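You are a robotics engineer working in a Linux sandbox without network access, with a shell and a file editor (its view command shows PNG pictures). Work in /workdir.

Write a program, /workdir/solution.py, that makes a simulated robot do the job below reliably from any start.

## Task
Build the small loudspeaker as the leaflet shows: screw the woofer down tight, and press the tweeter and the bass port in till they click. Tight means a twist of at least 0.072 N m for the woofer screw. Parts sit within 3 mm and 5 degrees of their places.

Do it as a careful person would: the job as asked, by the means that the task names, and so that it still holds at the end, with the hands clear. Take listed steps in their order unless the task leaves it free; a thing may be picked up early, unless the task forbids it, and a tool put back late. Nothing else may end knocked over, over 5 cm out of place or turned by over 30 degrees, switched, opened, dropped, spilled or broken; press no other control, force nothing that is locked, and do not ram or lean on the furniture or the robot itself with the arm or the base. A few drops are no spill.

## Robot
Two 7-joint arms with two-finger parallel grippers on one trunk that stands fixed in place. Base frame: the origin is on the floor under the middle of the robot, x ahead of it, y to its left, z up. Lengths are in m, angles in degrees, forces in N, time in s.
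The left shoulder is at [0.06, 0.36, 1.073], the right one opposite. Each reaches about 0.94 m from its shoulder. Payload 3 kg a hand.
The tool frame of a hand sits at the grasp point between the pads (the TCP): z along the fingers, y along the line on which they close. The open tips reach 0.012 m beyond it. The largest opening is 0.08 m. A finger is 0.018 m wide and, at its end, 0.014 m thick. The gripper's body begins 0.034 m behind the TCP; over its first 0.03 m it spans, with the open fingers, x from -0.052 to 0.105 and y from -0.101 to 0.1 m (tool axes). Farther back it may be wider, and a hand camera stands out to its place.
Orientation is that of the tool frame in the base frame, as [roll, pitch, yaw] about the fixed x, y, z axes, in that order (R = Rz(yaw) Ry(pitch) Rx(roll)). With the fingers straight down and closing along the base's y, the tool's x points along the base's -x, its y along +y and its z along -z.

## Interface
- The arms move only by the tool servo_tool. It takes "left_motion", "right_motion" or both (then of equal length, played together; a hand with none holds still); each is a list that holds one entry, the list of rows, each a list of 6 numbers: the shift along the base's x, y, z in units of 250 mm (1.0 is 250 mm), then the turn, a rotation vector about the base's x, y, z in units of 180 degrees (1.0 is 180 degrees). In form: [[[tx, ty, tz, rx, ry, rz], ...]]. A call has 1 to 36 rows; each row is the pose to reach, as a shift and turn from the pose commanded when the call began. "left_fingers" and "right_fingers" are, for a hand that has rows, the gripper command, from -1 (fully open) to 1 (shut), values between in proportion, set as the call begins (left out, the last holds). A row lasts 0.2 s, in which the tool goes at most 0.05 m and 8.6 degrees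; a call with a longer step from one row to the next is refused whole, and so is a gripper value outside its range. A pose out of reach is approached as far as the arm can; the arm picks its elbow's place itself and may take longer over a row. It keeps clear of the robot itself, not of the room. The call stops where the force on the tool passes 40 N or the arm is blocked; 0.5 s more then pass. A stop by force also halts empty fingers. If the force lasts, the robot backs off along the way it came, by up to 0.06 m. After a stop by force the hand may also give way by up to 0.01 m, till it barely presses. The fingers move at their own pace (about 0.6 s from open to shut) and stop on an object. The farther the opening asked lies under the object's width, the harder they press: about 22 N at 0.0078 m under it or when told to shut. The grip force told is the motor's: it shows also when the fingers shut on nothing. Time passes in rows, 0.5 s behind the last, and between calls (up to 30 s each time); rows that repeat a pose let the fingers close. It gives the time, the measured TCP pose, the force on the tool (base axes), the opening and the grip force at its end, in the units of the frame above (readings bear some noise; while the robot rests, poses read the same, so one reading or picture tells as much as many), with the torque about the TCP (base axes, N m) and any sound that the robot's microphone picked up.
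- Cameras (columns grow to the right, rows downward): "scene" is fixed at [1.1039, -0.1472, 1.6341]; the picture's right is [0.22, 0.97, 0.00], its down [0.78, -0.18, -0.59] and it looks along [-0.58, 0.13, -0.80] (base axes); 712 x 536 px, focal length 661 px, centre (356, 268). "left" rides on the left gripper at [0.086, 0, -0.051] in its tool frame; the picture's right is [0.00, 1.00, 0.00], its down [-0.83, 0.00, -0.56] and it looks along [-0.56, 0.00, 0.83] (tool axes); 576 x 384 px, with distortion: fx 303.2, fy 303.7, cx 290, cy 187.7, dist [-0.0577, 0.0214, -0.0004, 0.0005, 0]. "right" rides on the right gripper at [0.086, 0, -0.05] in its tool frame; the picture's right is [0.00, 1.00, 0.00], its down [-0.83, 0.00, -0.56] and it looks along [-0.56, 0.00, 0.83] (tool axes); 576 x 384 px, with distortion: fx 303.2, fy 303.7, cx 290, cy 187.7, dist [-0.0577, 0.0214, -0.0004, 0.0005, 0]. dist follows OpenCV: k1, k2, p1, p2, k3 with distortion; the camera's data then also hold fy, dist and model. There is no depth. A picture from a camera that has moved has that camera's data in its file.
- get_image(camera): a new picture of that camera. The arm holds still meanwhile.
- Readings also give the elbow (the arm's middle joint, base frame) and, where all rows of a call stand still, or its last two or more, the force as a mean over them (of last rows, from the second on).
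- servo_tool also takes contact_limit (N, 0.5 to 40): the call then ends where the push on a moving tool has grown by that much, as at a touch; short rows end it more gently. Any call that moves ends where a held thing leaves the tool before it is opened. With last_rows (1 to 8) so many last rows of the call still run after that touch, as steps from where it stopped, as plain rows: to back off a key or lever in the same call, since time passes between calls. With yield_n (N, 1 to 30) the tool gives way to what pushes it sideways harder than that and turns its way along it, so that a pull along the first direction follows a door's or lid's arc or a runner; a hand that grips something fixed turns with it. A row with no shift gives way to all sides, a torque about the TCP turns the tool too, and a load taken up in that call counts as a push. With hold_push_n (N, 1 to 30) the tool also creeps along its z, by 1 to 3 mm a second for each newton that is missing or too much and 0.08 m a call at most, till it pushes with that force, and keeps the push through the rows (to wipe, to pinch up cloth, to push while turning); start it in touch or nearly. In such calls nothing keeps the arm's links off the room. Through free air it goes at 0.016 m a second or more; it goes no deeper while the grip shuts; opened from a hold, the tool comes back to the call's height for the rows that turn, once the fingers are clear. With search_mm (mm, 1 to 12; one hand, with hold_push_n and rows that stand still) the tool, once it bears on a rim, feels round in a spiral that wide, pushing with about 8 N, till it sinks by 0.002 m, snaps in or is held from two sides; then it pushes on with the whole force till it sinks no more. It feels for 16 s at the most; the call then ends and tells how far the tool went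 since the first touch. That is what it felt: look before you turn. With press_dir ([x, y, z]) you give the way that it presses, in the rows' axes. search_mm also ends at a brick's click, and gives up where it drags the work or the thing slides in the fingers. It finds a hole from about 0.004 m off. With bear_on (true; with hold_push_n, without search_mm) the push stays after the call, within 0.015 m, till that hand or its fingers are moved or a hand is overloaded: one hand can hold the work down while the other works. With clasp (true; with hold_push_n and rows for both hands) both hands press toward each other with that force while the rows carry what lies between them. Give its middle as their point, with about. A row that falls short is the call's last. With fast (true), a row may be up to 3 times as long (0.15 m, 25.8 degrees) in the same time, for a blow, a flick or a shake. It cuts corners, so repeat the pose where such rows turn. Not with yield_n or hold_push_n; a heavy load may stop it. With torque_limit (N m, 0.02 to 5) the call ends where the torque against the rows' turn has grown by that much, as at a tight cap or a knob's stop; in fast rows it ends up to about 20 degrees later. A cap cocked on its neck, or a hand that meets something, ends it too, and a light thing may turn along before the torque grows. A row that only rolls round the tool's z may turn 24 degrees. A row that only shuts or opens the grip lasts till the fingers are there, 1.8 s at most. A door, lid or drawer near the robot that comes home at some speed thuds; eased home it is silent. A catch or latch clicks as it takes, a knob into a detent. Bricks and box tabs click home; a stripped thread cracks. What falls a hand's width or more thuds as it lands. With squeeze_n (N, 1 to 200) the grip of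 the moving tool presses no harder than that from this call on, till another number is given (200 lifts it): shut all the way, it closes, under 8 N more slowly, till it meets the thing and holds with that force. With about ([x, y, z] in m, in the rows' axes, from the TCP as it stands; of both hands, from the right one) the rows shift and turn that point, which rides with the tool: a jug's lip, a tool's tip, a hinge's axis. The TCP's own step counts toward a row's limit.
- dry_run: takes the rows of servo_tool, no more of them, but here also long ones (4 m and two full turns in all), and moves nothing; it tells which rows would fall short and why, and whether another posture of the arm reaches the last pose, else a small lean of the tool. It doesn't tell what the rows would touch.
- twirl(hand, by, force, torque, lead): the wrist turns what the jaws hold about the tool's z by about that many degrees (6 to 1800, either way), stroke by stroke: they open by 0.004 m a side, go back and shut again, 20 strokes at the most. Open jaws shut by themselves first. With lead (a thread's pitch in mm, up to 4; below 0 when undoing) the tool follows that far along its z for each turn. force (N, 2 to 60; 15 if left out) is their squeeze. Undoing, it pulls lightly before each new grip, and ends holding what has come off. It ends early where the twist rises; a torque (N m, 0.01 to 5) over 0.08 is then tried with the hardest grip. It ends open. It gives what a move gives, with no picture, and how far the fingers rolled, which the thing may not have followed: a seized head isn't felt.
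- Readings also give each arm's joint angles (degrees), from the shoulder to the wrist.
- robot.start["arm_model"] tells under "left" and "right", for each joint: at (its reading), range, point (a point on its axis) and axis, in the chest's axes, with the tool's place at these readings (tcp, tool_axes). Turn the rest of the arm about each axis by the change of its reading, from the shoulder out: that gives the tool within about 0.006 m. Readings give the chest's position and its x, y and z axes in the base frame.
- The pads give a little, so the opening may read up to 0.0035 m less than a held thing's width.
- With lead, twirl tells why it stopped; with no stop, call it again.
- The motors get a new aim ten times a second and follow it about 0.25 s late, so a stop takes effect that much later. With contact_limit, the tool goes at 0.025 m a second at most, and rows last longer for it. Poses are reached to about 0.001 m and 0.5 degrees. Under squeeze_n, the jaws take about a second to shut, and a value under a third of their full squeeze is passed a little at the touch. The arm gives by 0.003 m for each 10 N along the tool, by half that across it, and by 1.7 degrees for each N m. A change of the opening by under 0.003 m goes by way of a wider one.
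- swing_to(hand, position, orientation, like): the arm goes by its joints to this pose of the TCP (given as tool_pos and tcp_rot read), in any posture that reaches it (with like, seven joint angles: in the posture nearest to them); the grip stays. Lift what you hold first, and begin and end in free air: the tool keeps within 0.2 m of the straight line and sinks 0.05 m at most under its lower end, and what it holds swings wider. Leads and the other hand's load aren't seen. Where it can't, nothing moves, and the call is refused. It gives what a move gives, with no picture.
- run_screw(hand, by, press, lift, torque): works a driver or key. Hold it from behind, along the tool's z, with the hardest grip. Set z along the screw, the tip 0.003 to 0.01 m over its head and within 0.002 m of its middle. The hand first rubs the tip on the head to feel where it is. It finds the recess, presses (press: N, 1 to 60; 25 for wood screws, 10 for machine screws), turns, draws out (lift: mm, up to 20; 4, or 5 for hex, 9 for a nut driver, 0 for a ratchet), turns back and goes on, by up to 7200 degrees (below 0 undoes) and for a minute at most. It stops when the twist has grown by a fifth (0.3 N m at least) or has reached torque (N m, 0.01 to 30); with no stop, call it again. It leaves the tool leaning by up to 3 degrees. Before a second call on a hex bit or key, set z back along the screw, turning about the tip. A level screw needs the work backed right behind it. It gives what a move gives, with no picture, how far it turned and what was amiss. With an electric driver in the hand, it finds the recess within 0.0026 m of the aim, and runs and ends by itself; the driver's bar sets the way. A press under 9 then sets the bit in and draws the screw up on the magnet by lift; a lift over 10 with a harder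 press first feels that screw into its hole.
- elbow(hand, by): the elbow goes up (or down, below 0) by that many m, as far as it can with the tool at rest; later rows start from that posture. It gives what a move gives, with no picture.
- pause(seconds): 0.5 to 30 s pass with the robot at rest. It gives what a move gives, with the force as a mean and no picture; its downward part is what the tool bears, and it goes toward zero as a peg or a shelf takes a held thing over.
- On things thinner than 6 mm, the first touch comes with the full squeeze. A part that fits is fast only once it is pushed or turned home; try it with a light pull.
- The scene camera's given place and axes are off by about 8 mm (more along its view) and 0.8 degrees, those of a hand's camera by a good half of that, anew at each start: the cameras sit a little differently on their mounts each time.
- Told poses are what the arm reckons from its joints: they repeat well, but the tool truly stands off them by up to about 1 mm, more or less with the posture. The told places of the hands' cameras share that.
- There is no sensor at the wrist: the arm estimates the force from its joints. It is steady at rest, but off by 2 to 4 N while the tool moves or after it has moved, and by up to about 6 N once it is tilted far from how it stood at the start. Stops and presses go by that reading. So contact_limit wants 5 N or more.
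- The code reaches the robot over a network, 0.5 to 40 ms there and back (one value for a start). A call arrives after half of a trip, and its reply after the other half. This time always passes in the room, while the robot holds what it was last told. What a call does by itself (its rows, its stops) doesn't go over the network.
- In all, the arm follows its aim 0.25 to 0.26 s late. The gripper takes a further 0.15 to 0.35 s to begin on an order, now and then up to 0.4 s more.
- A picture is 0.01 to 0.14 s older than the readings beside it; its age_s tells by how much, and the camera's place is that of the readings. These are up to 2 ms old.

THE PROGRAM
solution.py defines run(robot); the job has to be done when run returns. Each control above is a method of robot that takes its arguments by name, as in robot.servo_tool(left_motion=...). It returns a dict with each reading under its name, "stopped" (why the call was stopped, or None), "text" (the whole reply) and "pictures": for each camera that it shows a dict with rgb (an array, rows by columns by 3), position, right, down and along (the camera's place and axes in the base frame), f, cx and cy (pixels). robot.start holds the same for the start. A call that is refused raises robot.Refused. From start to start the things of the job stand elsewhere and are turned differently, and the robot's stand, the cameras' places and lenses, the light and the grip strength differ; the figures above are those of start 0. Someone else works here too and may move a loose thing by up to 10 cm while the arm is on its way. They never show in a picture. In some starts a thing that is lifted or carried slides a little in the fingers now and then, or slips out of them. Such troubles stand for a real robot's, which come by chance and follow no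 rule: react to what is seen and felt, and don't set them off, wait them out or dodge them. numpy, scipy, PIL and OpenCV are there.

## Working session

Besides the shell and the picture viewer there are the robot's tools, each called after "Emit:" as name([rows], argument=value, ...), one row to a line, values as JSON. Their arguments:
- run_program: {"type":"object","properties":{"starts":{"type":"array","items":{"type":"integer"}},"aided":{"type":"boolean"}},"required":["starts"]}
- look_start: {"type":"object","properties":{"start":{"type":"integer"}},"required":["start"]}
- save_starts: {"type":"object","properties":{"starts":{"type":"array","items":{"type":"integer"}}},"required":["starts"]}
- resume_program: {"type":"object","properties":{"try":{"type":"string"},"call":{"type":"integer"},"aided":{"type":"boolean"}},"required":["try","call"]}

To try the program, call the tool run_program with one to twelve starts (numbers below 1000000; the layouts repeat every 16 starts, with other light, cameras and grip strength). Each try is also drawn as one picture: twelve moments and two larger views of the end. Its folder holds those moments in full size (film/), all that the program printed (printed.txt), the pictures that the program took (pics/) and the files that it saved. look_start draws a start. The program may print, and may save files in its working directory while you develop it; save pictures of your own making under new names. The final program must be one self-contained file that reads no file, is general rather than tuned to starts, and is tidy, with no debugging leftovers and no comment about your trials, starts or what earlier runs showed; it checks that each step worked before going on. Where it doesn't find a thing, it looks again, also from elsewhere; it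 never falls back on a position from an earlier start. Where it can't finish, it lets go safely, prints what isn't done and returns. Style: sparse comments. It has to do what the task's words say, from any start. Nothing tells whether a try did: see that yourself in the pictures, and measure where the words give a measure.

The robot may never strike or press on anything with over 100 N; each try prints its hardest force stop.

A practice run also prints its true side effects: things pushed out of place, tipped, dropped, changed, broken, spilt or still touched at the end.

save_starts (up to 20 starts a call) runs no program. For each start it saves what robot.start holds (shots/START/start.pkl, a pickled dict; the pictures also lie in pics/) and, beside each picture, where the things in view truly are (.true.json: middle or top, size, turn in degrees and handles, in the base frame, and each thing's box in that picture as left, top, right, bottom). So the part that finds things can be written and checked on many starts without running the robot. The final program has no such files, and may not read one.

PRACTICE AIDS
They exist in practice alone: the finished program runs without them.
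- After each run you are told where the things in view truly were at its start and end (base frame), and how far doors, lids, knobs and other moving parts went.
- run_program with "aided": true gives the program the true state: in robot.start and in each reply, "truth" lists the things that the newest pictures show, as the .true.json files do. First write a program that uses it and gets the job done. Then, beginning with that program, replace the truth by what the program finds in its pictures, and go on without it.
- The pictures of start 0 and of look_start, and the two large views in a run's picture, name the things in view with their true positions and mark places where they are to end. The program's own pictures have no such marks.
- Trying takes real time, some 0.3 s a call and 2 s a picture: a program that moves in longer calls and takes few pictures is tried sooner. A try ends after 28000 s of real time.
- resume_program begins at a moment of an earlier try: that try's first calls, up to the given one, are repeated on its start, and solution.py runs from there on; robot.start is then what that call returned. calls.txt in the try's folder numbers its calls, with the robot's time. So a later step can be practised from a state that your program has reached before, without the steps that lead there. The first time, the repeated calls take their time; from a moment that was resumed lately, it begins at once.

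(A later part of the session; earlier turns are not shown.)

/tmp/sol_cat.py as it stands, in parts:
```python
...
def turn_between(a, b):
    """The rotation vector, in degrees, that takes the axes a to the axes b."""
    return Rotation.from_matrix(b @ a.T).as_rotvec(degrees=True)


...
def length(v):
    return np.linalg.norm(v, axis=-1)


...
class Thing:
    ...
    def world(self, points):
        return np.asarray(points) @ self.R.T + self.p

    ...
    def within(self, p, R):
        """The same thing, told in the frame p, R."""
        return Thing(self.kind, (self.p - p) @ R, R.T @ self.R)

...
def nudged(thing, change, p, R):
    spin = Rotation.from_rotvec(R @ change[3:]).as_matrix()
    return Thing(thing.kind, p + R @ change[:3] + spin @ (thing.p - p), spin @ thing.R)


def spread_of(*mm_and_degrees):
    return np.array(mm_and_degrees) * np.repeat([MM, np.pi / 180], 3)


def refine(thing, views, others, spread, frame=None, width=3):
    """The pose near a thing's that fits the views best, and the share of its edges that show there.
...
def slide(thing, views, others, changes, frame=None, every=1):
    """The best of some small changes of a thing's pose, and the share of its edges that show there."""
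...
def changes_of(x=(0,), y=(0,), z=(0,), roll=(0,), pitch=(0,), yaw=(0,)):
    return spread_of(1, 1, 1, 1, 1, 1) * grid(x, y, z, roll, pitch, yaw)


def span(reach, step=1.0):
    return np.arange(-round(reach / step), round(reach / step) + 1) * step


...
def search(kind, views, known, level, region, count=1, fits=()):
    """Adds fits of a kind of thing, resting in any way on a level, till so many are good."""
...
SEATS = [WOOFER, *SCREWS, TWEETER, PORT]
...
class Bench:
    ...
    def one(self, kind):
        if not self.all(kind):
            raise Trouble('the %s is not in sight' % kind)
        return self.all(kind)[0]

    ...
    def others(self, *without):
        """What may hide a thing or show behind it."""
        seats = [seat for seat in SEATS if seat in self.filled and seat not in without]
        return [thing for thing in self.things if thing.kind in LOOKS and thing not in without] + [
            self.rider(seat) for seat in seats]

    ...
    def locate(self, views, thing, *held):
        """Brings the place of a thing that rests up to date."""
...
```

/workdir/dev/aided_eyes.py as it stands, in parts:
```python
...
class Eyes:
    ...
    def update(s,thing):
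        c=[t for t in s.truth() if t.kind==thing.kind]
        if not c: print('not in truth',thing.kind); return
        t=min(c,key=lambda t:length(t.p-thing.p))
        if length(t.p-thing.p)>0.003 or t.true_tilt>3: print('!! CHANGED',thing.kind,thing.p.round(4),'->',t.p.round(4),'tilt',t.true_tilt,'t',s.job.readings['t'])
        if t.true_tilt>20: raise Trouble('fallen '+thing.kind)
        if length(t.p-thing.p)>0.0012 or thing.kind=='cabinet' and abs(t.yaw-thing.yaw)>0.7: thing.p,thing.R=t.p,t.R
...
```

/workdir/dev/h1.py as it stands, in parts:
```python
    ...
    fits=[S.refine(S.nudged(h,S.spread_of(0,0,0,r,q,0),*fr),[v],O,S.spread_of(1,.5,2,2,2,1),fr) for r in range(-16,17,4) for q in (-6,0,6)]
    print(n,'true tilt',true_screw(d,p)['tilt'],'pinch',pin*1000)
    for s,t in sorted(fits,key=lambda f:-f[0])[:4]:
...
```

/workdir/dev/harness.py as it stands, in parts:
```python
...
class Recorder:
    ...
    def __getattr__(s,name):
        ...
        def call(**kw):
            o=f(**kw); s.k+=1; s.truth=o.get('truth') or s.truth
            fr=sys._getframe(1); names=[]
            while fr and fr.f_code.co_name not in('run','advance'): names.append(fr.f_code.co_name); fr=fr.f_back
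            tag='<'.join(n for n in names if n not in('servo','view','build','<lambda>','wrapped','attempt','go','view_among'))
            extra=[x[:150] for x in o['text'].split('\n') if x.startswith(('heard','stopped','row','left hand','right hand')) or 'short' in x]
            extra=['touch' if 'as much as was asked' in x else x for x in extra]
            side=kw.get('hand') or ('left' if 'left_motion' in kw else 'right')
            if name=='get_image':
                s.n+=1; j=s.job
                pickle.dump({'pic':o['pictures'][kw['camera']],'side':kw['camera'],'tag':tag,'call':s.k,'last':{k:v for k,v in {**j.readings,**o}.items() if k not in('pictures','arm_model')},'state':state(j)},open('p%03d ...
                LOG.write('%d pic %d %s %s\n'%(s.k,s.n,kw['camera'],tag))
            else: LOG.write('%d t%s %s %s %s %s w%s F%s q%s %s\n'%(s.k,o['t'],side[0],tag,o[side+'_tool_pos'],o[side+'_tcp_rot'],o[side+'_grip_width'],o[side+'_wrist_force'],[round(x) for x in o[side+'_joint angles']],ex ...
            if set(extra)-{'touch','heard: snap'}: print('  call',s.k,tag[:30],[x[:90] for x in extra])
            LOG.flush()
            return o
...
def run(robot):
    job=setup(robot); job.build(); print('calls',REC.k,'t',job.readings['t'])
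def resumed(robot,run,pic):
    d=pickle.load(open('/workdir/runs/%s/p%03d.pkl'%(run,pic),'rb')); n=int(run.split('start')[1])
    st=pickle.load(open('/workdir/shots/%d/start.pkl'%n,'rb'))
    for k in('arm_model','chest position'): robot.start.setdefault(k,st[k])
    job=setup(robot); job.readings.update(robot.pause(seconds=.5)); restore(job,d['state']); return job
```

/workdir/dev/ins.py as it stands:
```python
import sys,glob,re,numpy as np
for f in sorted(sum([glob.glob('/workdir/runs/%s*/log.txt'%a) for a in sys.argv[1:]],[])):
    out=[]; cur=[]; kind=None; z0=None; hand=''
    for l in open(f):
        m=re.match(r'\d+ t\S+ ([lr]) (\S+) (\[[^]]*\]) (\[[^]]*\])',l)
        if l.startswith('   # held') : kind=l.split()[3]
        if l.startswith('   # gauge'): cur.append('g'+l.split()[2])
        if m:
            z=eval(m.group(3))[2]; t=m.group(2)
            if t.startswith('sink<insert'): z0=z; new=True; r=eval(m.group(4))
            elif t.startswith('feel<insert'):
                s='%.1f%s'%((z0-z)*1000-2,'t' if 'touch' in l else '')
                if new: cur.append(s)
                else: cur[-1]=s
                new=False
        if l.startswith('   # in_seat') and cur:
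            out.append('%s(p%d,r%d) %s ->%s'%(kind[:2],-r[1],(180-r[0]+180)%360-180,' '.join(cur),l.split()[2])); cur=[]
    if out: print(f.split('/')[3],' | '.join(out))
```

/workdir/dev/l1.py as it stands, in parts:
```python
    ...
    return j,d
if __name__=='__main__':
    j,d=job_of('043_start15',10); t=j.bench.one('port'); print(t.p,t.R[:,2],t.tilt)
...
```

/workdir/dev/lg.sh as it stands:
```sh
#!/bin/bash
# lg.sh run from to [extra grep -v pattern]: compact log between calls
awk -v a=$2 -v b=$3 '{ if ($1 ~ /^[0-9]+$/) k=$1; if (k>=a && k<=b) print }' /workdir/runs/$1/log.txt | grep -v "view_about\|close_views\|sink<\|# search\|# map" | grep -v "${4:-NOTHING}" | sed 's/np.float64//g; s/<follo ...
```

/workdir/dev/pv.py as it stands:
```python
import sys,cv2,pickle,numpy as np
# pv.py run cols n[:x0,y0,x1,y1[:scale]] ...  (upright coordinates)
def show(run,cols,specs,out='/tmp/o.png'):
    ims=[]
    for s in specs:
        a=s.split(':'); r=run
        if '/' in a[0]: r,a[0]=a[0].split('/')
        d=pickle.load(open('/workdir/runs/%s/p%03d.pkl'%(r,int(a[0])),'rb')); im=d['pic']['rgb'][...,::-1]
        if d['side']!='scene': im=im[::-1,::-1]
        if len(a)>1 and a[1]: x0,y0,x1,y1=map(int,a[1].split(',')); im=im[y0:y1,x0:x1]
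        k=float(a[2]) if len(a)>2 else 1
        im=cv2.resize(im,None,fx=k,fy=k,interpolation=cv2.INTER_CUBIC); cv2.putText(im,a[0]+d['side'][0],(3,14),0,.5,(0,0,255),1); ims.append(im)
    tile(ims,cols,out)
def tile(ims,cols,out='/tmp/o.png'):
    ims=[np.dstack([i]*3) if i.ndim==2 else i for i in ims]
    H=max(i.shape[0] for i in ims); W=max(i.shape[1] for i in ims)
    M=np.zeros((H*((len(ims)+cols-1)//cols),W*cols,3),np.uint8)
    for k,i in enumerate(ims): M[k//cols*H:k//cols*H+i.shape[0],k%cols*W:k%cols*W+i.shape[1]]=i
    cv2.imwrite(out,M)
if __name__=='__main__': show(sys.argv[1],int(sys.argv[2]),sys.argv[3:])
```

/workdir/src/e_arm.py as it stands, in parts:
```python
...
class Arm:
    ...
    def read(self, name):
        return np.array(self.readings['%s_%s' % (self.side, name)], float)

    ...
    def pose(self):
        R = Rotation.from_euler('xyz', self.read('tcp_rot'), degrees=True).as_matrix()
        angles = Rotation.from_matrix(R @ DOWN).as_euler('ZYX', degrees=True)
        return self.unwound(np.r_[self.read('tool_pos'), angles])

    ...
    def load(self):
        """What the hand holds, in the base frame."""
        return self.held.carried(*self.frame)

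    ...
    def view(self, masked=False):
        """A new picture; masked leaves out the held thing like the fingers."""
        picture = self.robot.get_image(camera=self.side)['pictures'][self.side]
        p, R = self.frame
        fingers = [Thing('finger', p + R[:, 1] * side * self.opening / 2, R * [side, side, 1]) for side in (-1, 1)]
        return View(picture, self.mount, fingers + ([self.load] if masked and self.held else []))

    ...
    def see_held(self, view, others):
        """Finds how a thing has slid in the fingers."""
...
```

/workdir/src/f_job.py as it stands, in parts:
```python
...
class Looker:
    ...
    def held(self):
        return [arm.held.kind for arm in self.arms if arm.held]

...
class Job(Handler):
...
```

Emit:
run_program(starts=[1,14,9], aided=true)

```text
start 1: the program ran to its end; ended at 501 s after 292 calls; force stops 0; side effects: none; picture: runs/051_start1/film.png
truly, at the start (base frame, m): loudspeaker cabinet middle [0.555, -0.012, 0.78], turned 0.0 degrees; woofer middle [0.42, 0.03, 0.753], turned -175.0 degrees; woofer screw middle [0.341, -0.01, 0.74], turned -177.0 degrees; woofer screw middle [0.631, 0.127, 0.74], turned -6.0 degrees; woofer screw middle [0.843, -0.062, 0.74], turned 62.0 degrees; woofer screw middle [0.719, -0.137, 0.74], turned -67.0 degrees; tweeter middle [0.52, 0.165, 0.742], turned -166.0 degrees; bass port middle [0.384, -0.053, 0.762], turned -177.0 degrees; loudspeaker leaflet middle [0.633, 0.342, 0.863], turned 4.0 degrees; electric cross screwdriver middle [0.722, 0.127, 0.889], turned -9.0 degrees; way bar (green end pushed in: it drives in; red: o middle [0.721, 0.123, 0.838], slid to 0.005 (shut -0.005, open 0.005); electric cross screwdriver shaft middle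 [0.722, 0.128, 0.785], turned to -0.0 degrees (shut 0.0, open 360.0); yellow screwdriver block middle [0.722, 0.128, 0.765], turned -9.0 degrees; cross screwdriver middle [0.74, -0.1, 0.745], turned 0.0 degrees; woofer screw block middle [0.715, -0.027, 0.742], turned 0.0 degrees; driver valve middle [0.899, -0.092, 0.786], turned -115.0 degrees
truly, at the end (base frame, m): loudspeaker cabinet middle [0.556, -0.012, 0.78], turned 1.0 degrees; woofer middle [0.556, -0.012, 0.819], turned -179.0 degrees; woofer screw middle [0.525, 0.019, 0.832], turned 32.0 degrees; woofer screw middle [0.515, -0.053, 0.833], turned 41.0 degrees; woofer screw middle [0.587, 0.02, 0.832], turned -71.0 degrees; woofer screw middle [0.588, -0.042, 0.832], turned 144.0 degrees; tweeter middle [0.52, 0.165, 0.742], turned -166.0 degrees; bass port middle [0.384, -0.053, 0.762], turned -177.0 degrees
truly, parts that move: way bar (green end pushed in: it drives in; red: o slides from -5 (shut) to 5 (open) mm: 5 at the start, 5 to 5 on the way, 5 at the end; electric cross screwdriver shaft turns from 0 (shut) to 360 (open) degrees: -0 at the start, -0 to -0 on the way, -0 at the end
Setback: Trouble('the screw is not in its place') call 216 pic 50 ['fit']
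Setback: NoWay('no free way for the right arm') call 250 pic 61 ['fit', 'insert', 'aim', 'travel', 'go', 'follow_route', 'route']
The loudspeaker is built.
calls 292 t 501.2

start 14: the program ran to its end; ended at 408 s after 269 calls; force stops 0; side effects: none; picture: runs/051_start14/film.png
truly, at the start (base frame, m): loudspeaker cabinet middle [0.556, -0.029, 0.78], turned 4.0 degrees; woofer middle [0.43, -0.102, 0.753], turned -7.0 degrees; woofer screw middle [0.823, 0.057, 0.74], turned 76.0 degrees; woofer screw middle [0.478, 0.179, 0.74], turned 78.0 degrees; woofer screw middle [0.458, 0.038, 0.74], turned 48.0 degrees; woofer screw middle [0.653, -0.137, 0.74], turned 107.0 degrees; tweeter middle [0.425, 0.127, 0.742], turned 35.0 degrees; bass port middle [0.582, 0.125, 0.762], turned -133.0 degrees; loudspeaker leaflet middle [0.592, 0.331, 0.863], turned 6.0 degrees; electric cross screwdriver middle [0.72, 0.115, 0.889], turned -4.0 degrees; way bar (green end pushed in: it drives in; red: o middle [0.72, 0.111, 0.838], slid to 0.005 (shut -0.005, open 0.005); electric cross screwdriver shaft middle [0.72, 0.116, 0.785], turned to -0.0 degrees (shut 0.0, open 360.0); yellow screwdriver block middle [0.72, 0.116, 0.765], turned -4.0 degrees; cross screwdriver middle [0.753, -0.081, 0.745], turned 2.0 degrees; woofer screw block middle [0.715, -0.027, 0.742], turned 0.0 degrees; power valve middle [0.899, 0.068, 0.804], turned -75.0 degrees
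truly, at the end (base frame, m): loudspeaker cabinet middle [0.554, -0.032, 0.78], turned 4.0 degrees; woofer middle [0.554, -0.032, 0.819], turned 4.0 degrees; woofer screw middle [0.579, 0.0, 0.836], turned -36.0 degrees; woofer screw middle [0.521, -0.003, 0.832], turned -88.0 degrees; woofer screw middle [0.526, -0.065, 0.832], turned 77.0 degrees; woofer screw middle [0.588, -0.06, 0.832], turned 149.0 degrees; tweeter middle [0.425, 0.127, 0.742], turned 35.0 degrees; bass port middle [0.582, 0.125, 0.762], turned -133.0 degrees
truly, parts that move: way bar (green end pushed in: it drives in; red: o slides from -5 (shut) to 5 (open) mm: 5 at the start, 5 to 5 on the way, 5 at the end; electric cross screwdriver shaft turns from 0 (shut) to 360 (open) degrees: -0 at the start, -0 to -0 on the way, -0 at the end
The loudspeaker is built.
calls 269 t 408.4

start 9: the program ran to its end; ended at 362 s after 198 calls; force stops 0; side effects: none; picture: runs/051_start9/film.png
truly, at the start (base frame, m): loudspeaker cabinet middle [0.562, -0.002, 0.78], turned 3.0 degrees; woofer middle [0.404, 0.03, 0.753], turned -102.0 degrees; woofer screw middle [0.545, 0.124, 0.74], turned -96.0 degrees; woofer screw middle [0.839, 0.025, 0.74], turned -143.0 degrees; woofer screw middle [0.482, 0.031, 0.74], turned 15.0 degrees; woofer screw middle [0.659, 0.009, 0.74], turned 57.0 degrees; tweeter middle [0.534, 0.17, 0.742], turned -98.0 degrees; bass port middle [0.412, -0.126, 0.762], turned 63.0 degrees; loudspeaker leaflet middle [0.578, 0.358, 0.863], turned 6.0 degrees; cross screwdriver middle [0.752, -0.105, 0.745], turned 1.0 degrees; electric cross screwdriver middle [0.707, 0.09, 0.889], turned 13.0 degrees; woofer screw block middle [0.715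, -0.027, 0.742], turned 0.0 degrees; way bar (green end pushed in: it drives in; red: o middle [0.708, 0.086, 0.838], slid to 0.005 (shut -0.005, open 0.005); driver valve middle [0.899, -0.092, 0.786], turned -115.0 degrees; power valve middle [0.899, -0.012, 0.804], turned -130.0 degrees; electric cross screwdriver shaft middle [0.707, 0.091, 0.785], turned to -0.0 degrees (shut 0.0, open 360.0)
truly, at the end (base frame, m): loudspeaker cabinet middle [0.489, -0.002, 0.78], turned 4.0 degrees; woofer middle [0.489, -0.002, 0.819], turned -86.0 degrees; woofer screw middle [0.456, 0.026, 0.832], turned 132.0 degrees; woofer screw middle [0.517, 0.031, 0.832], turned 93.0 degrees; woofer screw middle [0.46, -0.035, 0.832], turned -124.0 degrees; woofer screw middle [0.522, -0.031, 0.832], turned -59.0 degrees; tweeter middle [0.534, 0.17, 0.742], turned -98.0 degrees; bass port middle [0.412, -0.126, 0.762], turned 63.0 degrees
truly, parts that move: way bar (green end pushed in: it drives in; red: o slides from -5 (shut) to 5 (open) mm: 5 at the start, 5 to 5 on the way, 5 at the end; electric cross screwdriver shaft turns from 0 (shut) to 360 (open) degrees: -0 at the start, -0 to -0 on the way, -0 at the end
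The loudspeaker is built.
calls 198 t 361.9
```

```bash
cd /workdir/dev; python ins.py 051; grep -h -A1 "still_upright" ../runs/051*/log.txt | grep "#" | cut -c1-100
```

```text
051_start1 wo(p0,r0) 32.6 ->0.89 | sc(p5,r2) g-0.6 -1.2t -0.6t 9.9 ->0.54 | sc(p4,r0) g-0.8 9.4 ->0.61 | sc(p-18,r1) g0.3 8.8 ->0.62 | sc(p5,r10) g1.0 6.0 ->0.12 | sc(p30,r14) g5.4 g0.0 6.9 ->0.37
051_start14 wo(p0,r0) 33.9 ->0.86 | sc(p15,r5) g0.3 9.6 ->0.60 | sc(p21,r1) g-0.0 9.0 ->0.55 | sc(p35,r0) g-0.4 8.1 ->0.64 | sc(p-18,r-1) g1.2 -0.3t 0.2t 1.1t 3.2 2.4 2.6 3.6 9.8 ->0.37
051_start9 wo(p0,r0) 34.6 ->0.88 | sc(p-24,r8) g0.2 8.4 ->0.59 | sc(p34,r0) g-0.7 8.8 ->0.59 | sc(p40,r0) g-0.6 9.1 ->0.61 | sc(p5,r0) g0.3 8.9 ->0.54
   # held 0.43 screw err [1.4 0.9 0.9] yaw 67.9 tilt 1.1/3
   # held 0.44 screw err [0.3 0.4 0.3] yaw -2.9 tilt 0.5/1
   # held 0.40 screw err [ 0.3  0.4 -0.1] yaw -64.3 tilt 2.8/2
   # held 0.47 screw err [0.6 0.8 0.9] yaw 4.6 tilt 0.4/5
   # held 0.25 screw err [ 3.4  5.  -2.9] yaw -2.1 tilt 0.2/46
   # held 0.42 screw err [0.7 1.4 0.3] yaw -75.7 tilt 0.5/4
   # held 0.48 screw err [-0.2 -0.1  0.1] yaw 74.1 tilt 1.2/1
   # held 0.52 screw err [-0.   1.5 -0.4] yaw -47.0 tilt 0.2/0
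   # held 0.32 screw err [ 5.4  5.8 -4.2] yaw -88.5 tilt 3.9/85
   # held 0.39 screw err [0.6 0.7 0.1] yaw -35.7 tilt 0.7/3
   # held 0.42 screw err [-0.3  0.1 -1.1] yaw -83.6 tilt 0.2/1
   # held 0.48 screw err [-0.6  0.5 -1.5] yaw -16.0 tilt 0.2/1
   # held 0.45 screw err [-1.1 -0.8  0.7] yaw -56.6 tilt 1.0/1
```

```bash
cd /workdir; grep -n "pic .*\(fit\|still\)" runs/051_start14/log.txt | tail -14 | cut -c1-60 | tr '\n' ';'; echo; W=130 dev/lg.sh 051_start14 180 270 "rise<\|move<aim\|travel<aim\|locate 0.*cab\|move<fol" | sed 's/ q\[[^]]*\]//; s/ w0.00/ w/; s/ yaw [-0-9.]*//' | grep -v " pic "
```

```text
234:183 pic 46 right aim<gauge_beside<fit;244:190 pic 47 right aim<insert<fit;255:199 pic 48 right aim<insert<fit;259:201 pic 49 right aim<insert<fit;270:210 pic 50 right aim<insert<fit;281:219 pic 51 right aim<insert<fit;293:229 pic 52 right aim<insert<fit;303:237 pic 53 right aim<insert<fit;313:245 pic 54 right aim<insert<fit;317:247 pic 55 right aim<insert<fit;327:255 pic 56 right aim<insert<fit;331:257 pic 57 right aim<insert<fit;339:263 pic 58 right still_upright<insert<fit;343:266 pic 59 right fit;
   # held 0.42 screw err [0.3 1.6 0.1] tilt 7.8/8
   # held 0.39 screw err [1.  0.8 0.3] tilt 0.5/1
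186 r feel<gauge<gauge<gauge_beside<fit [0.595,0.0107,0.8565] [163.6,20.0,56.6] w79 ['touch']
187 r feel<gauge<gauge<gauge_beside<fit [0.5951,0.0102,0.8565] [163.6,20.0,56.6] w79 ['touch']
   # gauge 1.2
   # held 0.40 screw err [1.1 0.3 0.2] tilt 3.6/4
195 r feel [0.5837,0.0083,0.8589] [167.0,19.4,56.4] w77 ['touch']
196 r feel [0.5841,0.0076,0.8588] [167.0,19.5,56.4] w77 ['touch']
   # held 0.34 screw err [0.6 1.8 0.5] tilt 8.6/15
   # held 0.42 screw err [1.3 1.2 0.1] tilt 0.7/11
206 r feel [0.5874,0.008,0.8588] [176.2,19.5,56.7] w77 ['touch']
207 r feel [0.5873,0.0081,0.8587] [176.3,19.5,56.7] w77 ['touch']
   # held 0.25 screw err [1.5 2.  0.3] tilt 1.1/15
215 r feel [0.5853,0.0093,0.8581] [176.7,18.9,56.3] w77 ['touch']
216 r feel [0.5851,0.0094,0.8577] [176.7,18.9,56.3] w79 ['touch']
   # held 0.24 screw err [ 2.3  2.3 -0.2] tilt 0.2/25
224 r feel [0.5846,0.0076,0.8571] [177.3,19.3,56.5] w79 ['touch']
225 r feel [0.5842,0.0074,0.8566] [177.3,19.3,56.5] w79 ['touch']
226 r feel [0.5849,0.0087,0.8554] [177.2,19.2,56.5] w79 
   # held 0.30 screw err [ 3.4  3.4 -1.8] tilt 0.9/39
234 r feel [0.5861,0.01,0.8552] [177.7,18.7,57.2] w79 
   # held 0.21 screw err [ 3.5  3.9 -0.7] tilt 0.9/41
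242 r feel [0.586,0.0099,0.8549] [179.3,19.0,57.2] w79 
   # held 0.34 screw err [ 3.2  4.9 -1.3] tilt 5.2/43
   # held 0.30 screw err [ 2.8  4.9 -0.9] tilt 1.0/43
252 r feel [0.5878,0.0094,0.8535] [172.6,19.1,57.2] w79 
   # held 0.27 screw err [4.4 5.1 0.4] tilt 7.9/49
   # held 0.32 screw err [4.6 5.3 0.5] tilt 0.8/48
262 r feel [0.5838,0.0077,0.8486] [-178.3,18.6,57.1] w79 
   # held 0.32 screw err [ 5.4  5.8 -4.2] tilt 3.9/85
264 r fingers<release<fit [0.5839,0.0076,0.8486] [-178.3,18.7,57.1] w0.0189 
   # in_seat 0.37 screw err [ 4.5  1.1 -2.5] tilt 0.2/81 off [-0.1  0.   1.5] -0.0
269 r swing_home<park [0.4801,-0.3804,1.1996] [179.9,-0.2,-179.9] w0.0189 
```

```bash
cd /workdir/dev; python pv.py 051_start14 5 47:235,50,345,160:2.3 48:235,50,345,160:2.3 49:235,50,345,160:2.3 50:235,50,345,160:2.3 51:235,50,345,160:2.3 52:235,50,345,160:2.3 54:235,50,345,160:2.3 57:235,50,345,160:2.3 58:235,50,345,160:2.3 59:235,90,345,200:2.3
```

```text
(no output)
```

View /tmp/o.png

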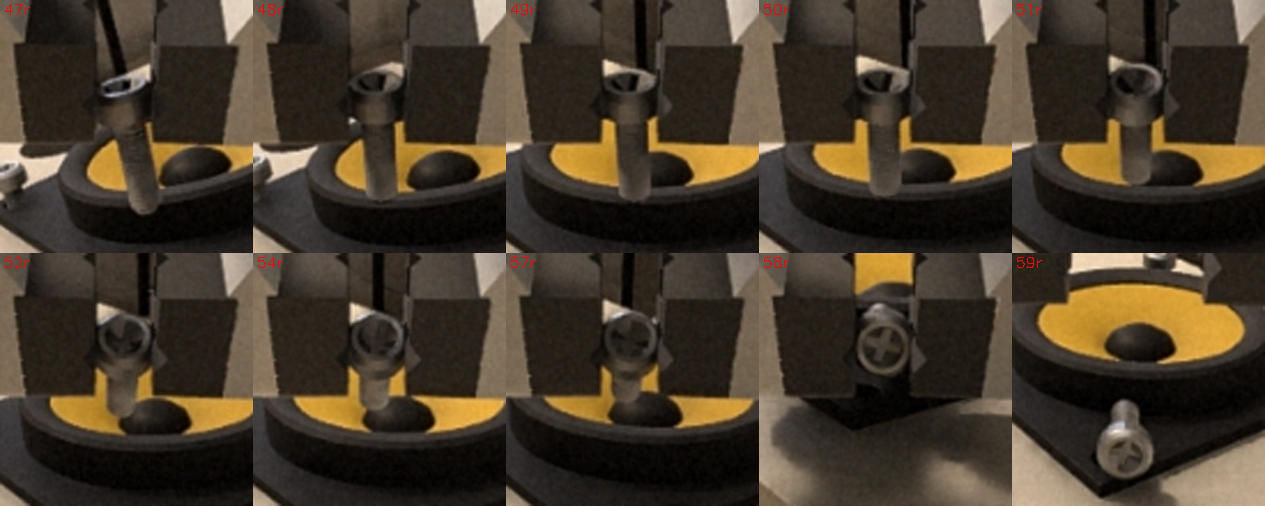

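```bash
cd /workdir/dev; python - <<'EOF'
import pickle
d=pickle.load(open('/workdir/runs/051_start14/p052.pkl','rb'))
print([t for t in d['last']['truth'] if 'screw'==t['name'][-5:]][:2])
EOF
cat l1.py; sed -i "s/^if __name__=='__main__':/import os\nif os.environ.get('SKEW'): S.GRIPS['screw'].skew=int(os.environ['SKEW'])\nif __name__=='__main__':/" fake.py
(SKEW=0 timeout 570 python fake.py 0 1 2 3 4 5 6 7 > /tmp/f1.txt 2>&1 &  SKEW=0 timeout 570 python fake.py 8 9 10 11 12 13 14 15 > /tmp/f2.txt 2>&1; wait); cat /tmp/f1.txt /tmp/f2.txt | sed 's/ \[[-0-9]*, \([-0-9]*\), 0\]/\1/g; s/The loudspeaker is built./OK/' | tr -d '\n' | sed 's/==/\n==/g' | cut -c1-260
```

```text
[{'name': 'woofer screw', 'centre': [0.582, 0.001, 0.859], 'size': [0.009, 0.009, 0.02], 'yaw': -47.0, 'tilt': 39, 'foot_top_z': [0.847, 0.87]}, {'name': 'woofer screw', 'centre': [0.523, 0.0, 0.832], 'size': [0.009, 0.009, 0.02], 'yaw': -88.0, 'tilt': 0, 'foot_top_z': [0.822, 0.842]}]
from h1 import *
def job_of(run,n):
    d=pk(run,n); st=pickle.load(open('/workdir/shots/%s/start.pkl'%run.split('start')[1],'rb'))
    class R:
        start=st
        class Refused(Exception): pass
    j=S.Job(R); j.readings.update(d['last']); s=d['state']; b=j.bench; T=lambda t:t and S.Thing(*t)
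    b.things=[T(t) for t in s['things']]; b.corners,b.floor=s['corners'],s['floor']; b.filled,b.fast,j.tried=({S.SEATS[i] for i in s[k]} for k in('filled','fast','tried'))
    for a,h,p,m in zip(j.arms,s['held'],s['pinch'],s['mounts']): a.held,a.pinch=T(h),p; a.mount[:]=m
    return j,d
if __name__=='__main__':
    j,d=job_of('043_start15',10); t=j.bench.one('port'); print(t.p,t.R[:,2],t.tilt)
    g=S.LOOSE_GRIPS['port']; P,c=S.grasps(t,g); print(len(P)); H=S.posed(S.hand_balls(.08),P); ok=S.clearance(H,[j.bench.table])>.0015; print(ok.sum())
    for o in j.bench.obstacles(t):
        k=S.clearance(H,[o])>.004; print(o.kind,o.p,(k&ok).sum())
    ok&=S.clearance(H,j.bench.obstacles(t))>.004; print(ok.sum())

== 0 l:woof0 r:scre0 r:scre35 r:scre45 l:cabi0 r:scre-10 l:cabi0 l:driv0 r:twee-5 l:port5 OK   calls 218 time 15 {}
== 1 r:woof0 r:scre0 r:scre10 r:scre-25 l:cabi0 r:scre-10 l:driv0 l:twee5 r:port5 OK   calls 208 time 14 {}
== 2 r:woof0 r:scre-15 r:scre35 r:scre40 l:driv0 l:scre35 r:driv0 l:driv0 l:twee10 r:port30 OK   calls 215 time 13 {}
== 3 l:woof0 l:scre0 l:scre10 r:scre-10 r:scre-10 l:driv0 l:twee10 r:port5 OK   calls 199 time 10 {}
== 4 l:woof0 r:scre10 r:scre-10 l:scre35 r:scre40 l:driv0 r:twee10 l:port10 OK   calls 198 time 11 {}
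== 5 r:woof0 l:scre25 l:driv0 [swing travel] l:scre10 l:port5 l:scre40 l:cabi0 l:scre5 r:cabi0 l:driv0 l:driv0 l:twee25 r:port0 OK   calls 247 time 19 {}
== 6 r:woof0 r:scre5 l:scre-5 l:scre5 r:scre35 l:driv0 l:twee15 r:port0 OK   calls 194 time 9 {}
== 7 r:woof0 l:scre-20 l:scre-10 r:scre40 l:cabi0 l:scre10 l:cabi0 l:driv0 r:twee0 l:port5 OK   calls 213 time 12 {}
== 8 r:woof0 r:scre5 r:scre-10 r:scre30 l:cabi0 r:scre-5 l:driv0 l:twee10 r:port30 OK   calls 206 time 14 {}
== 9 r:woof0 r:scre35 r:scre40 l:driv0 l:scre-25 l:cabi0 r:scre0 l:cabi0 l:driv0 l:driv0 l:twee5 r:port10 OK   calls 234 time 17 {}
== 10 r:woof0 l:scre-5 l:scre-5 r:port0 l:scre35 l:cabi0 l:scre30 l:driv0 l:twee10 l:port10 OK   calls 217 time 16 {}
== 11 l:woof0 r:scre0 r:scre-5 r:scre30 l:driv0 r:scre-20 l:driv0 l:twee15 r:port5 OK   calls 216 time 19 {}
== 12 l:woof0 l:scre-5 r:scre-10 r:scre30 r:port-5 l:scre40 l:driv0 r:twee0 r:port-5 OK   calls 208 time 13 {}
== 13 r:woof0 r:scre5 r:scre15 l:scre-35 l:driv0 l:scre20 l:driv0 l:driv0 l:twee10 r:port0 OK   calls 216 time 12 {}
== 14 l:woof0 l:scre15 r:scre20 l:scre35 l:driv0 l:scre-15 l:driv0 l:driv0 l:twee10 l:port0 OK   calls 218 time 13 {}
== 15 r:woof0 r:scre0 r:scre25 r:scre30 l:driv0 l:scre-15 l:driv0 l:driv0 l:twee10 r:port5 OK   calls 215 time 12 {}
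```

```bash
cd /workdir/dev; cat h1.py | head -20; cat > s1.py <<'EOF'
from l1 import *
import glob,re
def held_cases(prefs):
    for f in sorted(sum([glob.glob('/workdir/runs/%s*/log.txt'%a) for a in prefs],[])):
        L=open(f).read().split('\n'); run=f.split('/')[3]
        for i,l in enumerate(L):
            m=re.match(r'\d+ pic (\d+) ',l)
            if m and any(x.startswith('   # held') and 'screw' in x for x in L[i+1:i+3] if x.startswith('   #')) and L[i+1].startswith('   #'): yield run,int(m.group(1))
def load(run,n):
    d=pk(run,n); s=d['state']; m=int(run.split('start')[1])%16
    st=pickle.load(open('/workdir/shots/%d/start.pkl'%m,'rb'))
    class R:
        start=st
        class Refused(Exception): pass
        def get_image(camera): return {'pictures':{camera:d['pic']}}
    j=S.Job(R); j.readings.update(d['last']); b=j.bench; T=lambda t:t and S.Thing(*t)
    b.things=[T(t) for t in s['things']]; b.corners,b.floor=s['corners'],s['floor']; b.filled,b.fast,j.tried=({S.SEATS[i] for i in s[k]} for k in('filled','fast','tried'))
    for a,h,p,m in zip(j.arms,s['held'],s['pinch'],s['mounts']): a.held,a.pinch=T(h),p; a.mount[:]=m
    arm=j.arms[d['side']=='left']; v=arm.view()
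    return j,arm,v,[t for t in d['last'].get('truth',[]) if t['name']=='woofer screw']
if __name__=='__main__':
  for n in (47,48,49,50,51,52,54,57,58):
    j,arm,v,T=load('051_start14',n); j.bench.locate([v],j.bench.one('cabinet'),arm.load); O=j.bench.others()
    p,R=arm.frame; L=arm.load; t=min(T,key=lambda t:S.length(np.array(t['centre'])-L.p)); fr=(p+R@arm.pinch,R); out=[]
    for pitch in range(-60,61,8):
        c=S.nudged(L,S.spread_of(0,0,0,0,pitch,0),*fr)
        c=S.slide(c,[v],O,S.changes_of(z=S.span(3,.5),roll=S.span(12,3)),fr)[1]
        sh,c=S.refine(c,[v],O,S.spread_of(.4,.4,.5,2,1,1),fr,2); out.append('%2d'%(sh*100))
    print(n,'true tilt',t['tilt'],'believed %.0f'%L.tilt,' '.join(out))
EOF
python s1.py
```

```text
from show import *
def scene(d):
    st=d['state']; b=S.Bench(); b.things=[S.Thing(*t) for t in st['things']]; b.filled={S.SEATS[i] for i in st['filled']}; b.fast={S.SEATS[i] for i in st['fast']}; return b
def ov(d,v,t,others,k=5,r=36):
    c=v.pixels(t.world([0,0,.01])[None])[0].astype(int); x0,y0=c[0]-r,max(c[1]-r,0)
    im=d['pic']['rgb'][y0:y0+2*r,x0:x0+2*r][...,::-1]; im=cv2.resize(np.uint8(255*(im/255.)**.7),None,fx=k,fy=k,interpolation=cv2.INTER_CUBIC)
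    e=S.Edges(v,t,others); o,s=e.peaks(); m=(s*np.exp(-.5*o**2)).max(1)
    for u,x in zip(e.at,m): cv2.circle(im,tuple(int(c) for c in np.round((u-[x0,y0]+.5)*k-.5)),1,(0,255,0) if x>.4 else (0,0,255),-1)
    return np.ascontiguousarray(im[::-1,::-1])
if __name__=='__main__':
  ims=[]
  for n in map(int,sys.argv[2:]):
    d=pk(sys.argv[1],n); v,i=mkview(d); b=scene(d); p,R,w=tool(d); h=held_of(d,i); pin=d['state']['pinch'][i]
    fr=p+R@pin,R; O=b.others()
    fits=[S.refine(S.nudged(h,S.spread_of(0,0,0,r,q,0),*fr),[v],O,S.spread_of(1,.5,2,2,2,1),fr) for r in range(-16,17,4) for q in (-6,0,6)]
    print(n,'true tilt',true_screw(d,p)['tilt'],'pinch',pin*1000)
    for s,t in sorted(fits,key=lambda f:-f[0])[:4]:
        w=t.within(p,R); print('   %.2f tilt %.1f'%(s,t.tilt),'tip',w.p*1000,'head',w.world([0,0,.018])*1000)
    ims+=[ov(d,v,h,O),ov(d,v,S.best(fits)[1],O)]
  tile(ims,4,'/tmp/show.png')
47 true tilt 4 believed 0 35 37 44 41 44 50 55 60 52 51 38 38 35 42 42 47
48 true tilt 15 believed 0 35 36 41 46 51 56 54 46 47 51 48 51 46 48 39 37
49 true tilt 11 believed 0 35 43 43 46 51 59 63 51 47 48 50 50 44 50 52 53
50 true tilt 15 believed 0 34 40 47 50 54 62 52 44 47 46 43 41 41 44 46 42
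51 true tilt 25 believed 0 41 46 54 56 66 59 47 42 40 49 49 50 38 42 41 46
52 true tilt 39 believed 0 46 49 59 55 44 42 40 36 37 38 32 36 33 33 36 36
54 true tilt 43 believed 0 46 54 65 58 49 44 40 33 36 39 37 38 32 36 36 35
57 true tilt 48 believed 0 48 58 54 48 43 35 37 33 36 44 39 32 36 28 30 32
58 true tilt 85 believed 1 48 41 47 51 45 39 40 36 31 35 37 37 32 32 33 34
```

```bash
cd /workdir/dev; cat > s2.py <<'EOF'
from s1 import *
import time
def new(self,view,others,PEN=.004,CAP=.08,RP=.006):
    p,R=self.frame; load,frame=self.load,(p+R@self.pinch,R); fits=[]
    for pitch in S.span(90,6):
        c=S.nudged(load,S.spread_of(0,0,0,0,pitch,0),*frame)
        fits.append(S.slide(c,[view],others,S.changes_of(y=S.span(.5,.5),z=S.span(3,.4),roll=S.span(12,3)),frame))
    pen=lambda f:f[0]-min(PEN*S.length(S.turn_between(load.R,f[1].R)),CAP)
    starts=[load]+[f[1] for f in sorted(fits,key=pen)[-5:]]
    fits=[S.refine(c,[view],others,S.spread_of(.4,.4,.5,2,2,1),frame,2) for c in starts]
    return max(fits,key=pen),fits[0]
if __name__=='__main__':
  rows=[]
  for run,n in held_cases(['036','037','038','039','04','05']):
    try: j,arm,v,T=load(run,n)
    except Exception as e: continue
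    if not T or not arm.held or arm.held.kind!='screw': continue
    O=j.bench.others(); L=arm.load; t=min(T,key=lambda t:S.length(np.array(t['centre'])-L.p))
    try: j.bench.locate([v],j.bench.one('cabinet'),arm.load)
    except S.Trouble: pass
    O=j.bench.others(); t0=time.time(); (s,f),(s0,f0)=new(arm,v,O); dt=time.time()-t0
    try: arm.see_held(v,O)
    except S.Trouble: pass
    tt=t.get('tilt',0); rows.append((abs(f.tilt-tt),abs(arm.load.tilt-tt),s,abs(L.tilt-tt)))
    if rows[-1][0]>3.5: print(run,n,'pitch %.0f'%arm.pose[4],'true',tt,'new %.1f (%.2f) prior %.1f (%.2f) old %.1f'%(f.tilt,s,L.tilt,s0,arm.load.tilt))
  rows=np.array(rows); print(len(rows),'dt %.2f'%dt); 
  for k,nm in((0,'new'),(1,'old'),(3,'prior')): print(nm,np.percentile(rows[:,k],[50,75,90,97]).round(1))
  print('share',np.percentile(rows[:,2],[0,3,10,50,90]).round(2))
EOF
python s2.py
```

```text
038_start0 30 pitch 46 true 9 new 4.4 (0.50) prior 0.2 (0.39) old 0.2
038_start9 53 pitch 44 true 11 new 6.6 (0.49) prior 0.7 (0.29) old 0.7
038_start9 54 pitch 60 true 21 new 11.4 (0.52) prior 0.1 (0.41) old 0.1
038_start9 55 pitch 60 true 25 new 0.4 (0.45) prior 0.2 (0.45) old 0.3
038_start9 56 pitch 61 true 25 new 14.2 (0.52) prior 0.2 (0.43) old 0.1
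038_start9 57 pitch 61 true 23 new 14.4 (0.52) prior 0.1 (0.46) old 0.2
038_start9 58 pitch 61 true 22 new 18.4 (0.52) prior 0.2 (0.44) old 0.2
038_start9 59 pitch 61 true 23 new 10.7 (0.48) prior 0.4 (0.40) old 0.4
038_start9 60 pitch 61 true 22 new 13.4 (0.51) prior 0.2 (0.44) old 0.2
038_start9 61 pitch 60 true 22 new 14.2 (0.50) prior 0.2 (0.43) old 0.2
038_start9 62 pitch 61 true 22 new 0.1 (0.43) prior 0.1 (0.43) old 0.1
038_start9 63 pitch 61 true 22 new 0.5 (0.45) prior 0.2 (0.45) old 0.4
038_start9 64 pitch 60 true 22 new 8.9 (0.50) prior 0.3 (0.45) old 0.1
038_start9 65 pitch 60 true 22 new 0.2 (0.46) prior 0.0 (0.46) old 0.0
038_start9 66 pitch 60 true 22 new 0.1 (0.45) prior 0.2 (0.45) old 0.1
038_start9 67 pitch 60 true 26 new 0.1 (0.44) prior 0.1 (0.44) old 0.1
038_start9 68 pitch 60 true 26 new 6.7 (0.45) prior 0.2 (0.42) old 0.3
039_start5 41 pitch -10 true 3 new 6.5 (0.54) prior 0.3 (0.49) old 3.8
045_start13 79 pitch -51 true 3 new 18.2 (0.58) prior 0.2 (0.51) old 0.7
045_start13 93 pitch 51 true 4 new 0.3 (0.57) prior 0.0 (0.57) old 0.1
045_start13 97 pitch 51 true 2 new 8.4 (0.64) prior 0.3 (0.60) old 0.4
051_start1 31 pitch 5 true 6 new 2.2 (0.49) prior 0.2 (0.49) old 0.1
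051_start1 33 pitch 6 true 4 new 0.4 (0.47) prior 0.2 (0.47) old 0.1
051_start1 49 pitch 5 true 5 new 0.5 (0.57) prior 0.2 (0.57) old 0.4
051_start1 60 pitch 5 true 18 new 14.3 (0.49) prior 0.3 (0.21) old 3.7
051_start1 71 pitch 31 true 32 new 25.8 (0.53) prior 0.3 (0.27) old 2.0
051_start1 72 pitch 31 true 37 new 26.2 (0.57) prior 0.3 (0.41) old 0.3
051_start1 73 pitch 31 true 46 new 0.5 (0.30) prior 0.2 (0.30) old 0.2
051_start14 40 pitch 35 true 1 new 12.4 (0.49) prior 0.2 (0.39) old 0.7
051_start14 49 pitch -19 true 11 new 16.4 (0.64) prior 0.1 (0.46) old 0.7
051_start14 50 pitch -19 true 15 new 18.6 (0.64) prior 0.2 (0.43) old 1.1
051_start14 51 pitch -19 true 25 new 29.3 (0.67) prior 0.1 (0.44) old 0.2
051_start14 57 pitch -19 true 48 new 51.9 (0.56) prior 0.3 (0.36) old 0.8
051_start14 58 pitch -19 true 85 new 65.9 (0.51) prior 0.6 (0.35) old 3.9
051_start9 27 pitch -24 true 3 new 8.8 (0.51) prior 0.1 (0.44) old 0.7
051_start9 30 pitch 35 true 3 new 11.9 (0.44) prior 0.3 (0.38) old 0.4
051_start9 35 pitch 40 true 0 new 4.2 (0.44) prior 0.2 (0.24) old 0.2
051_start9 36 pitch 41 true 1 new 6.0 (0.54) prior 0.2 (0.46) old 0.1
123 dt 0.25
new [ 2.1  3.9 11.3 21.9]
old [ 2.1  9.4 24.9 41.4]
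prior [ 2.9 12.3 24.9 43.8]
share [0.3  0.43 0.45 0.54 0.63]
```

```bash
cd /workdir/dev; cat > s3.py <<'EOF'
from s2 import *
ims=[];ims2=[]
for a in sys.argv[1:]:
    run,n=a.split('/'); n=int(n); j,arm,v,T=load(run,n); j.bench.locate([v],j.bench.one('cabinet'),arm.load); O=j.bench.others(); (s,f),(s0,f0)=new(arm,v,O); d=pk(run,n)
    ims.append(ov(d,v,f0,O,4,30)); ims2.append(ov(d,v,f,O,4,30)); p,R=arm.frame
    print(a,'head prior',(arm.held.world([0,0,.018])*1000).round(1),'new',(f.within(p,R).world([0,0,.018])*1000).round(1),'turn',(S.turn_between(arm.load.R,f.R)@R).round(1))
tile(ims+ims2,len(ims))
EOF
python s3.py 051_start14/40 051_start9/30 045_start13/79 051_start9/27 038_start9/62
```

```text
051_start14/40 head prior [0.3 0.  5.8] new [ 0.2 -0.8  6.1] turn [ -5.9 -11.8   0.6]
051_start9/30 head prior [-0.6  0.   8.1] new [-0.5 -0.1  8.4] turn [11.9 -6.8 -0.6]
045_start13/79 head prior [-5.   0.   9.7] new [-5.1  0.7  9.1] turn [ -3.5 -18.    0.6]
051_start9/27 head prior [-0.   0.2  7.6] new [-0.1  0.2  5.4] turn [-4.9  7.8 -0.3]
038_start9/62 head prior [-1.  -0.   3.1] new [-0.9 -0.1  3.1] turn [-0.  0.  0.]
```

View /tmp/o.png

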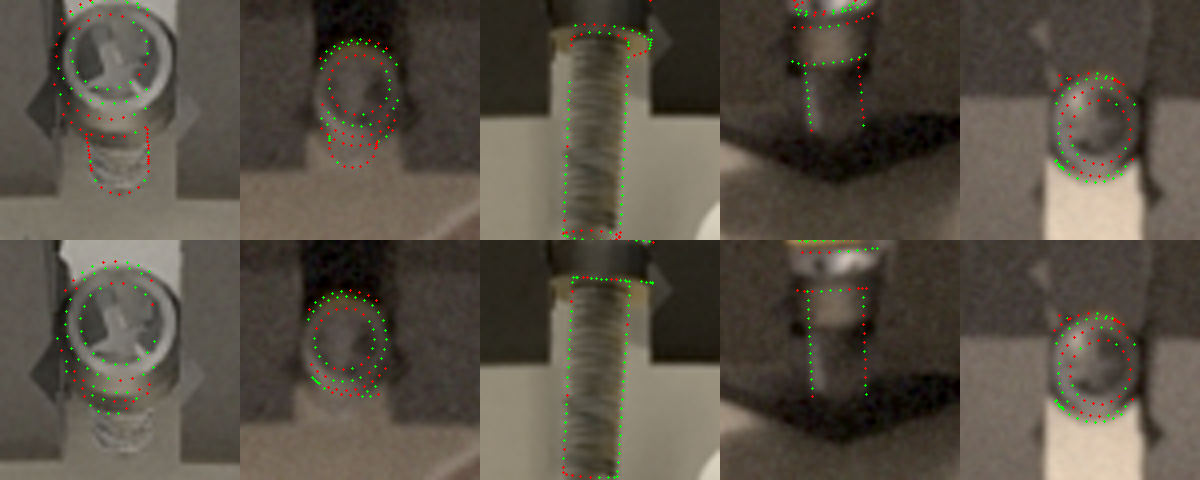

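```bash
cd /workdir/dev; cat > g1.py <<'EOF'
import sys,glob,re,numpy as np
for f in sorted(sum([glob.glob('/workdir/runs/%s*/log.txt'%a) for a in sys.argv[1:]],[])):
    last=None; pend=None
    for l in open(f):
        m=re.match(r'\d+ t\S+ ([lr]) (\S+) (\[[^]]*\]) (\[[^]]*\]) w\S+ F(\[[^]]*\])',l)
        if l.startswith('   # held'):
            t=l.strip().split('tilt ')[1]
            if pend: print(pend,'after',t); pend=None
            last=t
        if m and m.group(2).startswith('sink<gauge'): p0=np.array(eval(m.group(3))); s=''; r=eval(m.group(4))
        if m and m.group(2).startswith('feel<gauge'): s+=' %s F%s'%(((np.array(eval(m.group(3)))-p0)*1000).round(1),eval(m.group(5))[2])
        if l.startswith('   # gauge'): pend='%s p%d r%d before %s%s g%s'%(f.split('/')[3][4:],-r[1],(180-r[0]+180)%360-180,last,s,l.split()[2])
EOF
python g1.py 051; python - <<'EOF'
import glob,re
n=k=0
for f in glob.glob('/workdir/runs/0[3-5]*/log.txt'):
    L=[l for l in open(f) if re.match(r'\d+ t',l)]
    for a,b in zip(L,L[1:]):
        if ' feel<' in a and 'touch' in a and ' feel<' in b:
            z=lambda l:eval(re.search(r'\[[^]]*\]',l).group(0))[2]
            n+=1
            if z(a)-z(b)>.0012: k+=1; print(f.split('/')[3],a.split()[0],a.split()[3][:22],'%.1f'%((z(a)-z(b))*1000),end='; ')
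print(k,n)
EOF
```

```text
start1 p5 r6 before 0.8/4 [ 0.5  0.1 -3.8] F2.0 [ 1.   0.4 -4. ] F1.4 g-0.6 after 0.1/6
start1 p5 r0 before 0.4/1 [ 0.5  0.2 -3.9] F0.9 [ 0.3 -0.3 -4. ] F2.1 g-0.8 after 1.0/0
start1 p-19 r0 before 0.5/0 [ 0.3  0.2 -3.1] F2.4 [ 0.4  0.2 -3.1] F0.7 g0.3 after 1.6/4
start1 p4 r13 before 2.5/1 [ 1.1  0.5 -2.7] F3.2 [ 0.7  0.7 -2.7] F1.7 g1.0 after 2.9/5
start1 p5 r13 before 3.7/18 [ 0.5  0.5 -0.3] F2.8 g5.4 after 26.0/16
start1 p31 r13 before 2.0/32 [ 0.5  0.3 -7.5] F5.2 g0.0 after 0.3/37
start14 p15 r5 before 0.3/4 [ 0.1 -0.6 -3.1] F-0.8 [ 0.1 -0.4 -3.1] F-0.6 g0.3 after 0.2/4
start14 p20 r0 before 0.9/1 [ 0.5 -0.1 -4.6] F0.6 [ 0.8  0.  -4.6] F0.7 g-0.0 after 0.7/1
start14 p34 r0 before 0.7/1 [ 0.2 -0.3 -4.8] F-1.2 [ 0.3 -0.6 -4.8] F-1.2 g-0.4 after 0.5/0
start14 p-20 r16 before 0.5/1 [ 0.6  0.4 -3.3] F1.4 [ 0.7 -0.1 -3.3] F0.8 g1.2 after 3.6/4
start9 p-24 r8 before 0.7/0 [ 0.   0.4 -3.3] F2.0 [ 0.2  0.9 -3.3] F1.2 g0.2 after 0.4/3
start9 p35 r0 before 0.4/3 [ 0.5  0.4 -4.1] F2.1 [ 0.7  0.4 -4.2] F2.5 g-0.7 after 0.4/1
start9 p40 r0 before 0.2/0 [ 0.4  0.  -4.6] F0.6 [ 0.4  0.  -4.6] F1.2 g-0.6 after 0.1/1
start9 p5 r0 before 0.9/2 [ 0.3 -0.7 -3.4] F0.3 [-0.1 -0.2 -3.4] F0.8 g0.3 after 0.6/1
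039_start9 102 feel<insert<fit 3.0; 038_start9 270 feel<insert<fit 1.4; 036_start1 93 feel<insert<fit 2.8; 038_start0 297 feel<insert<fit 6.1; 4 85
```

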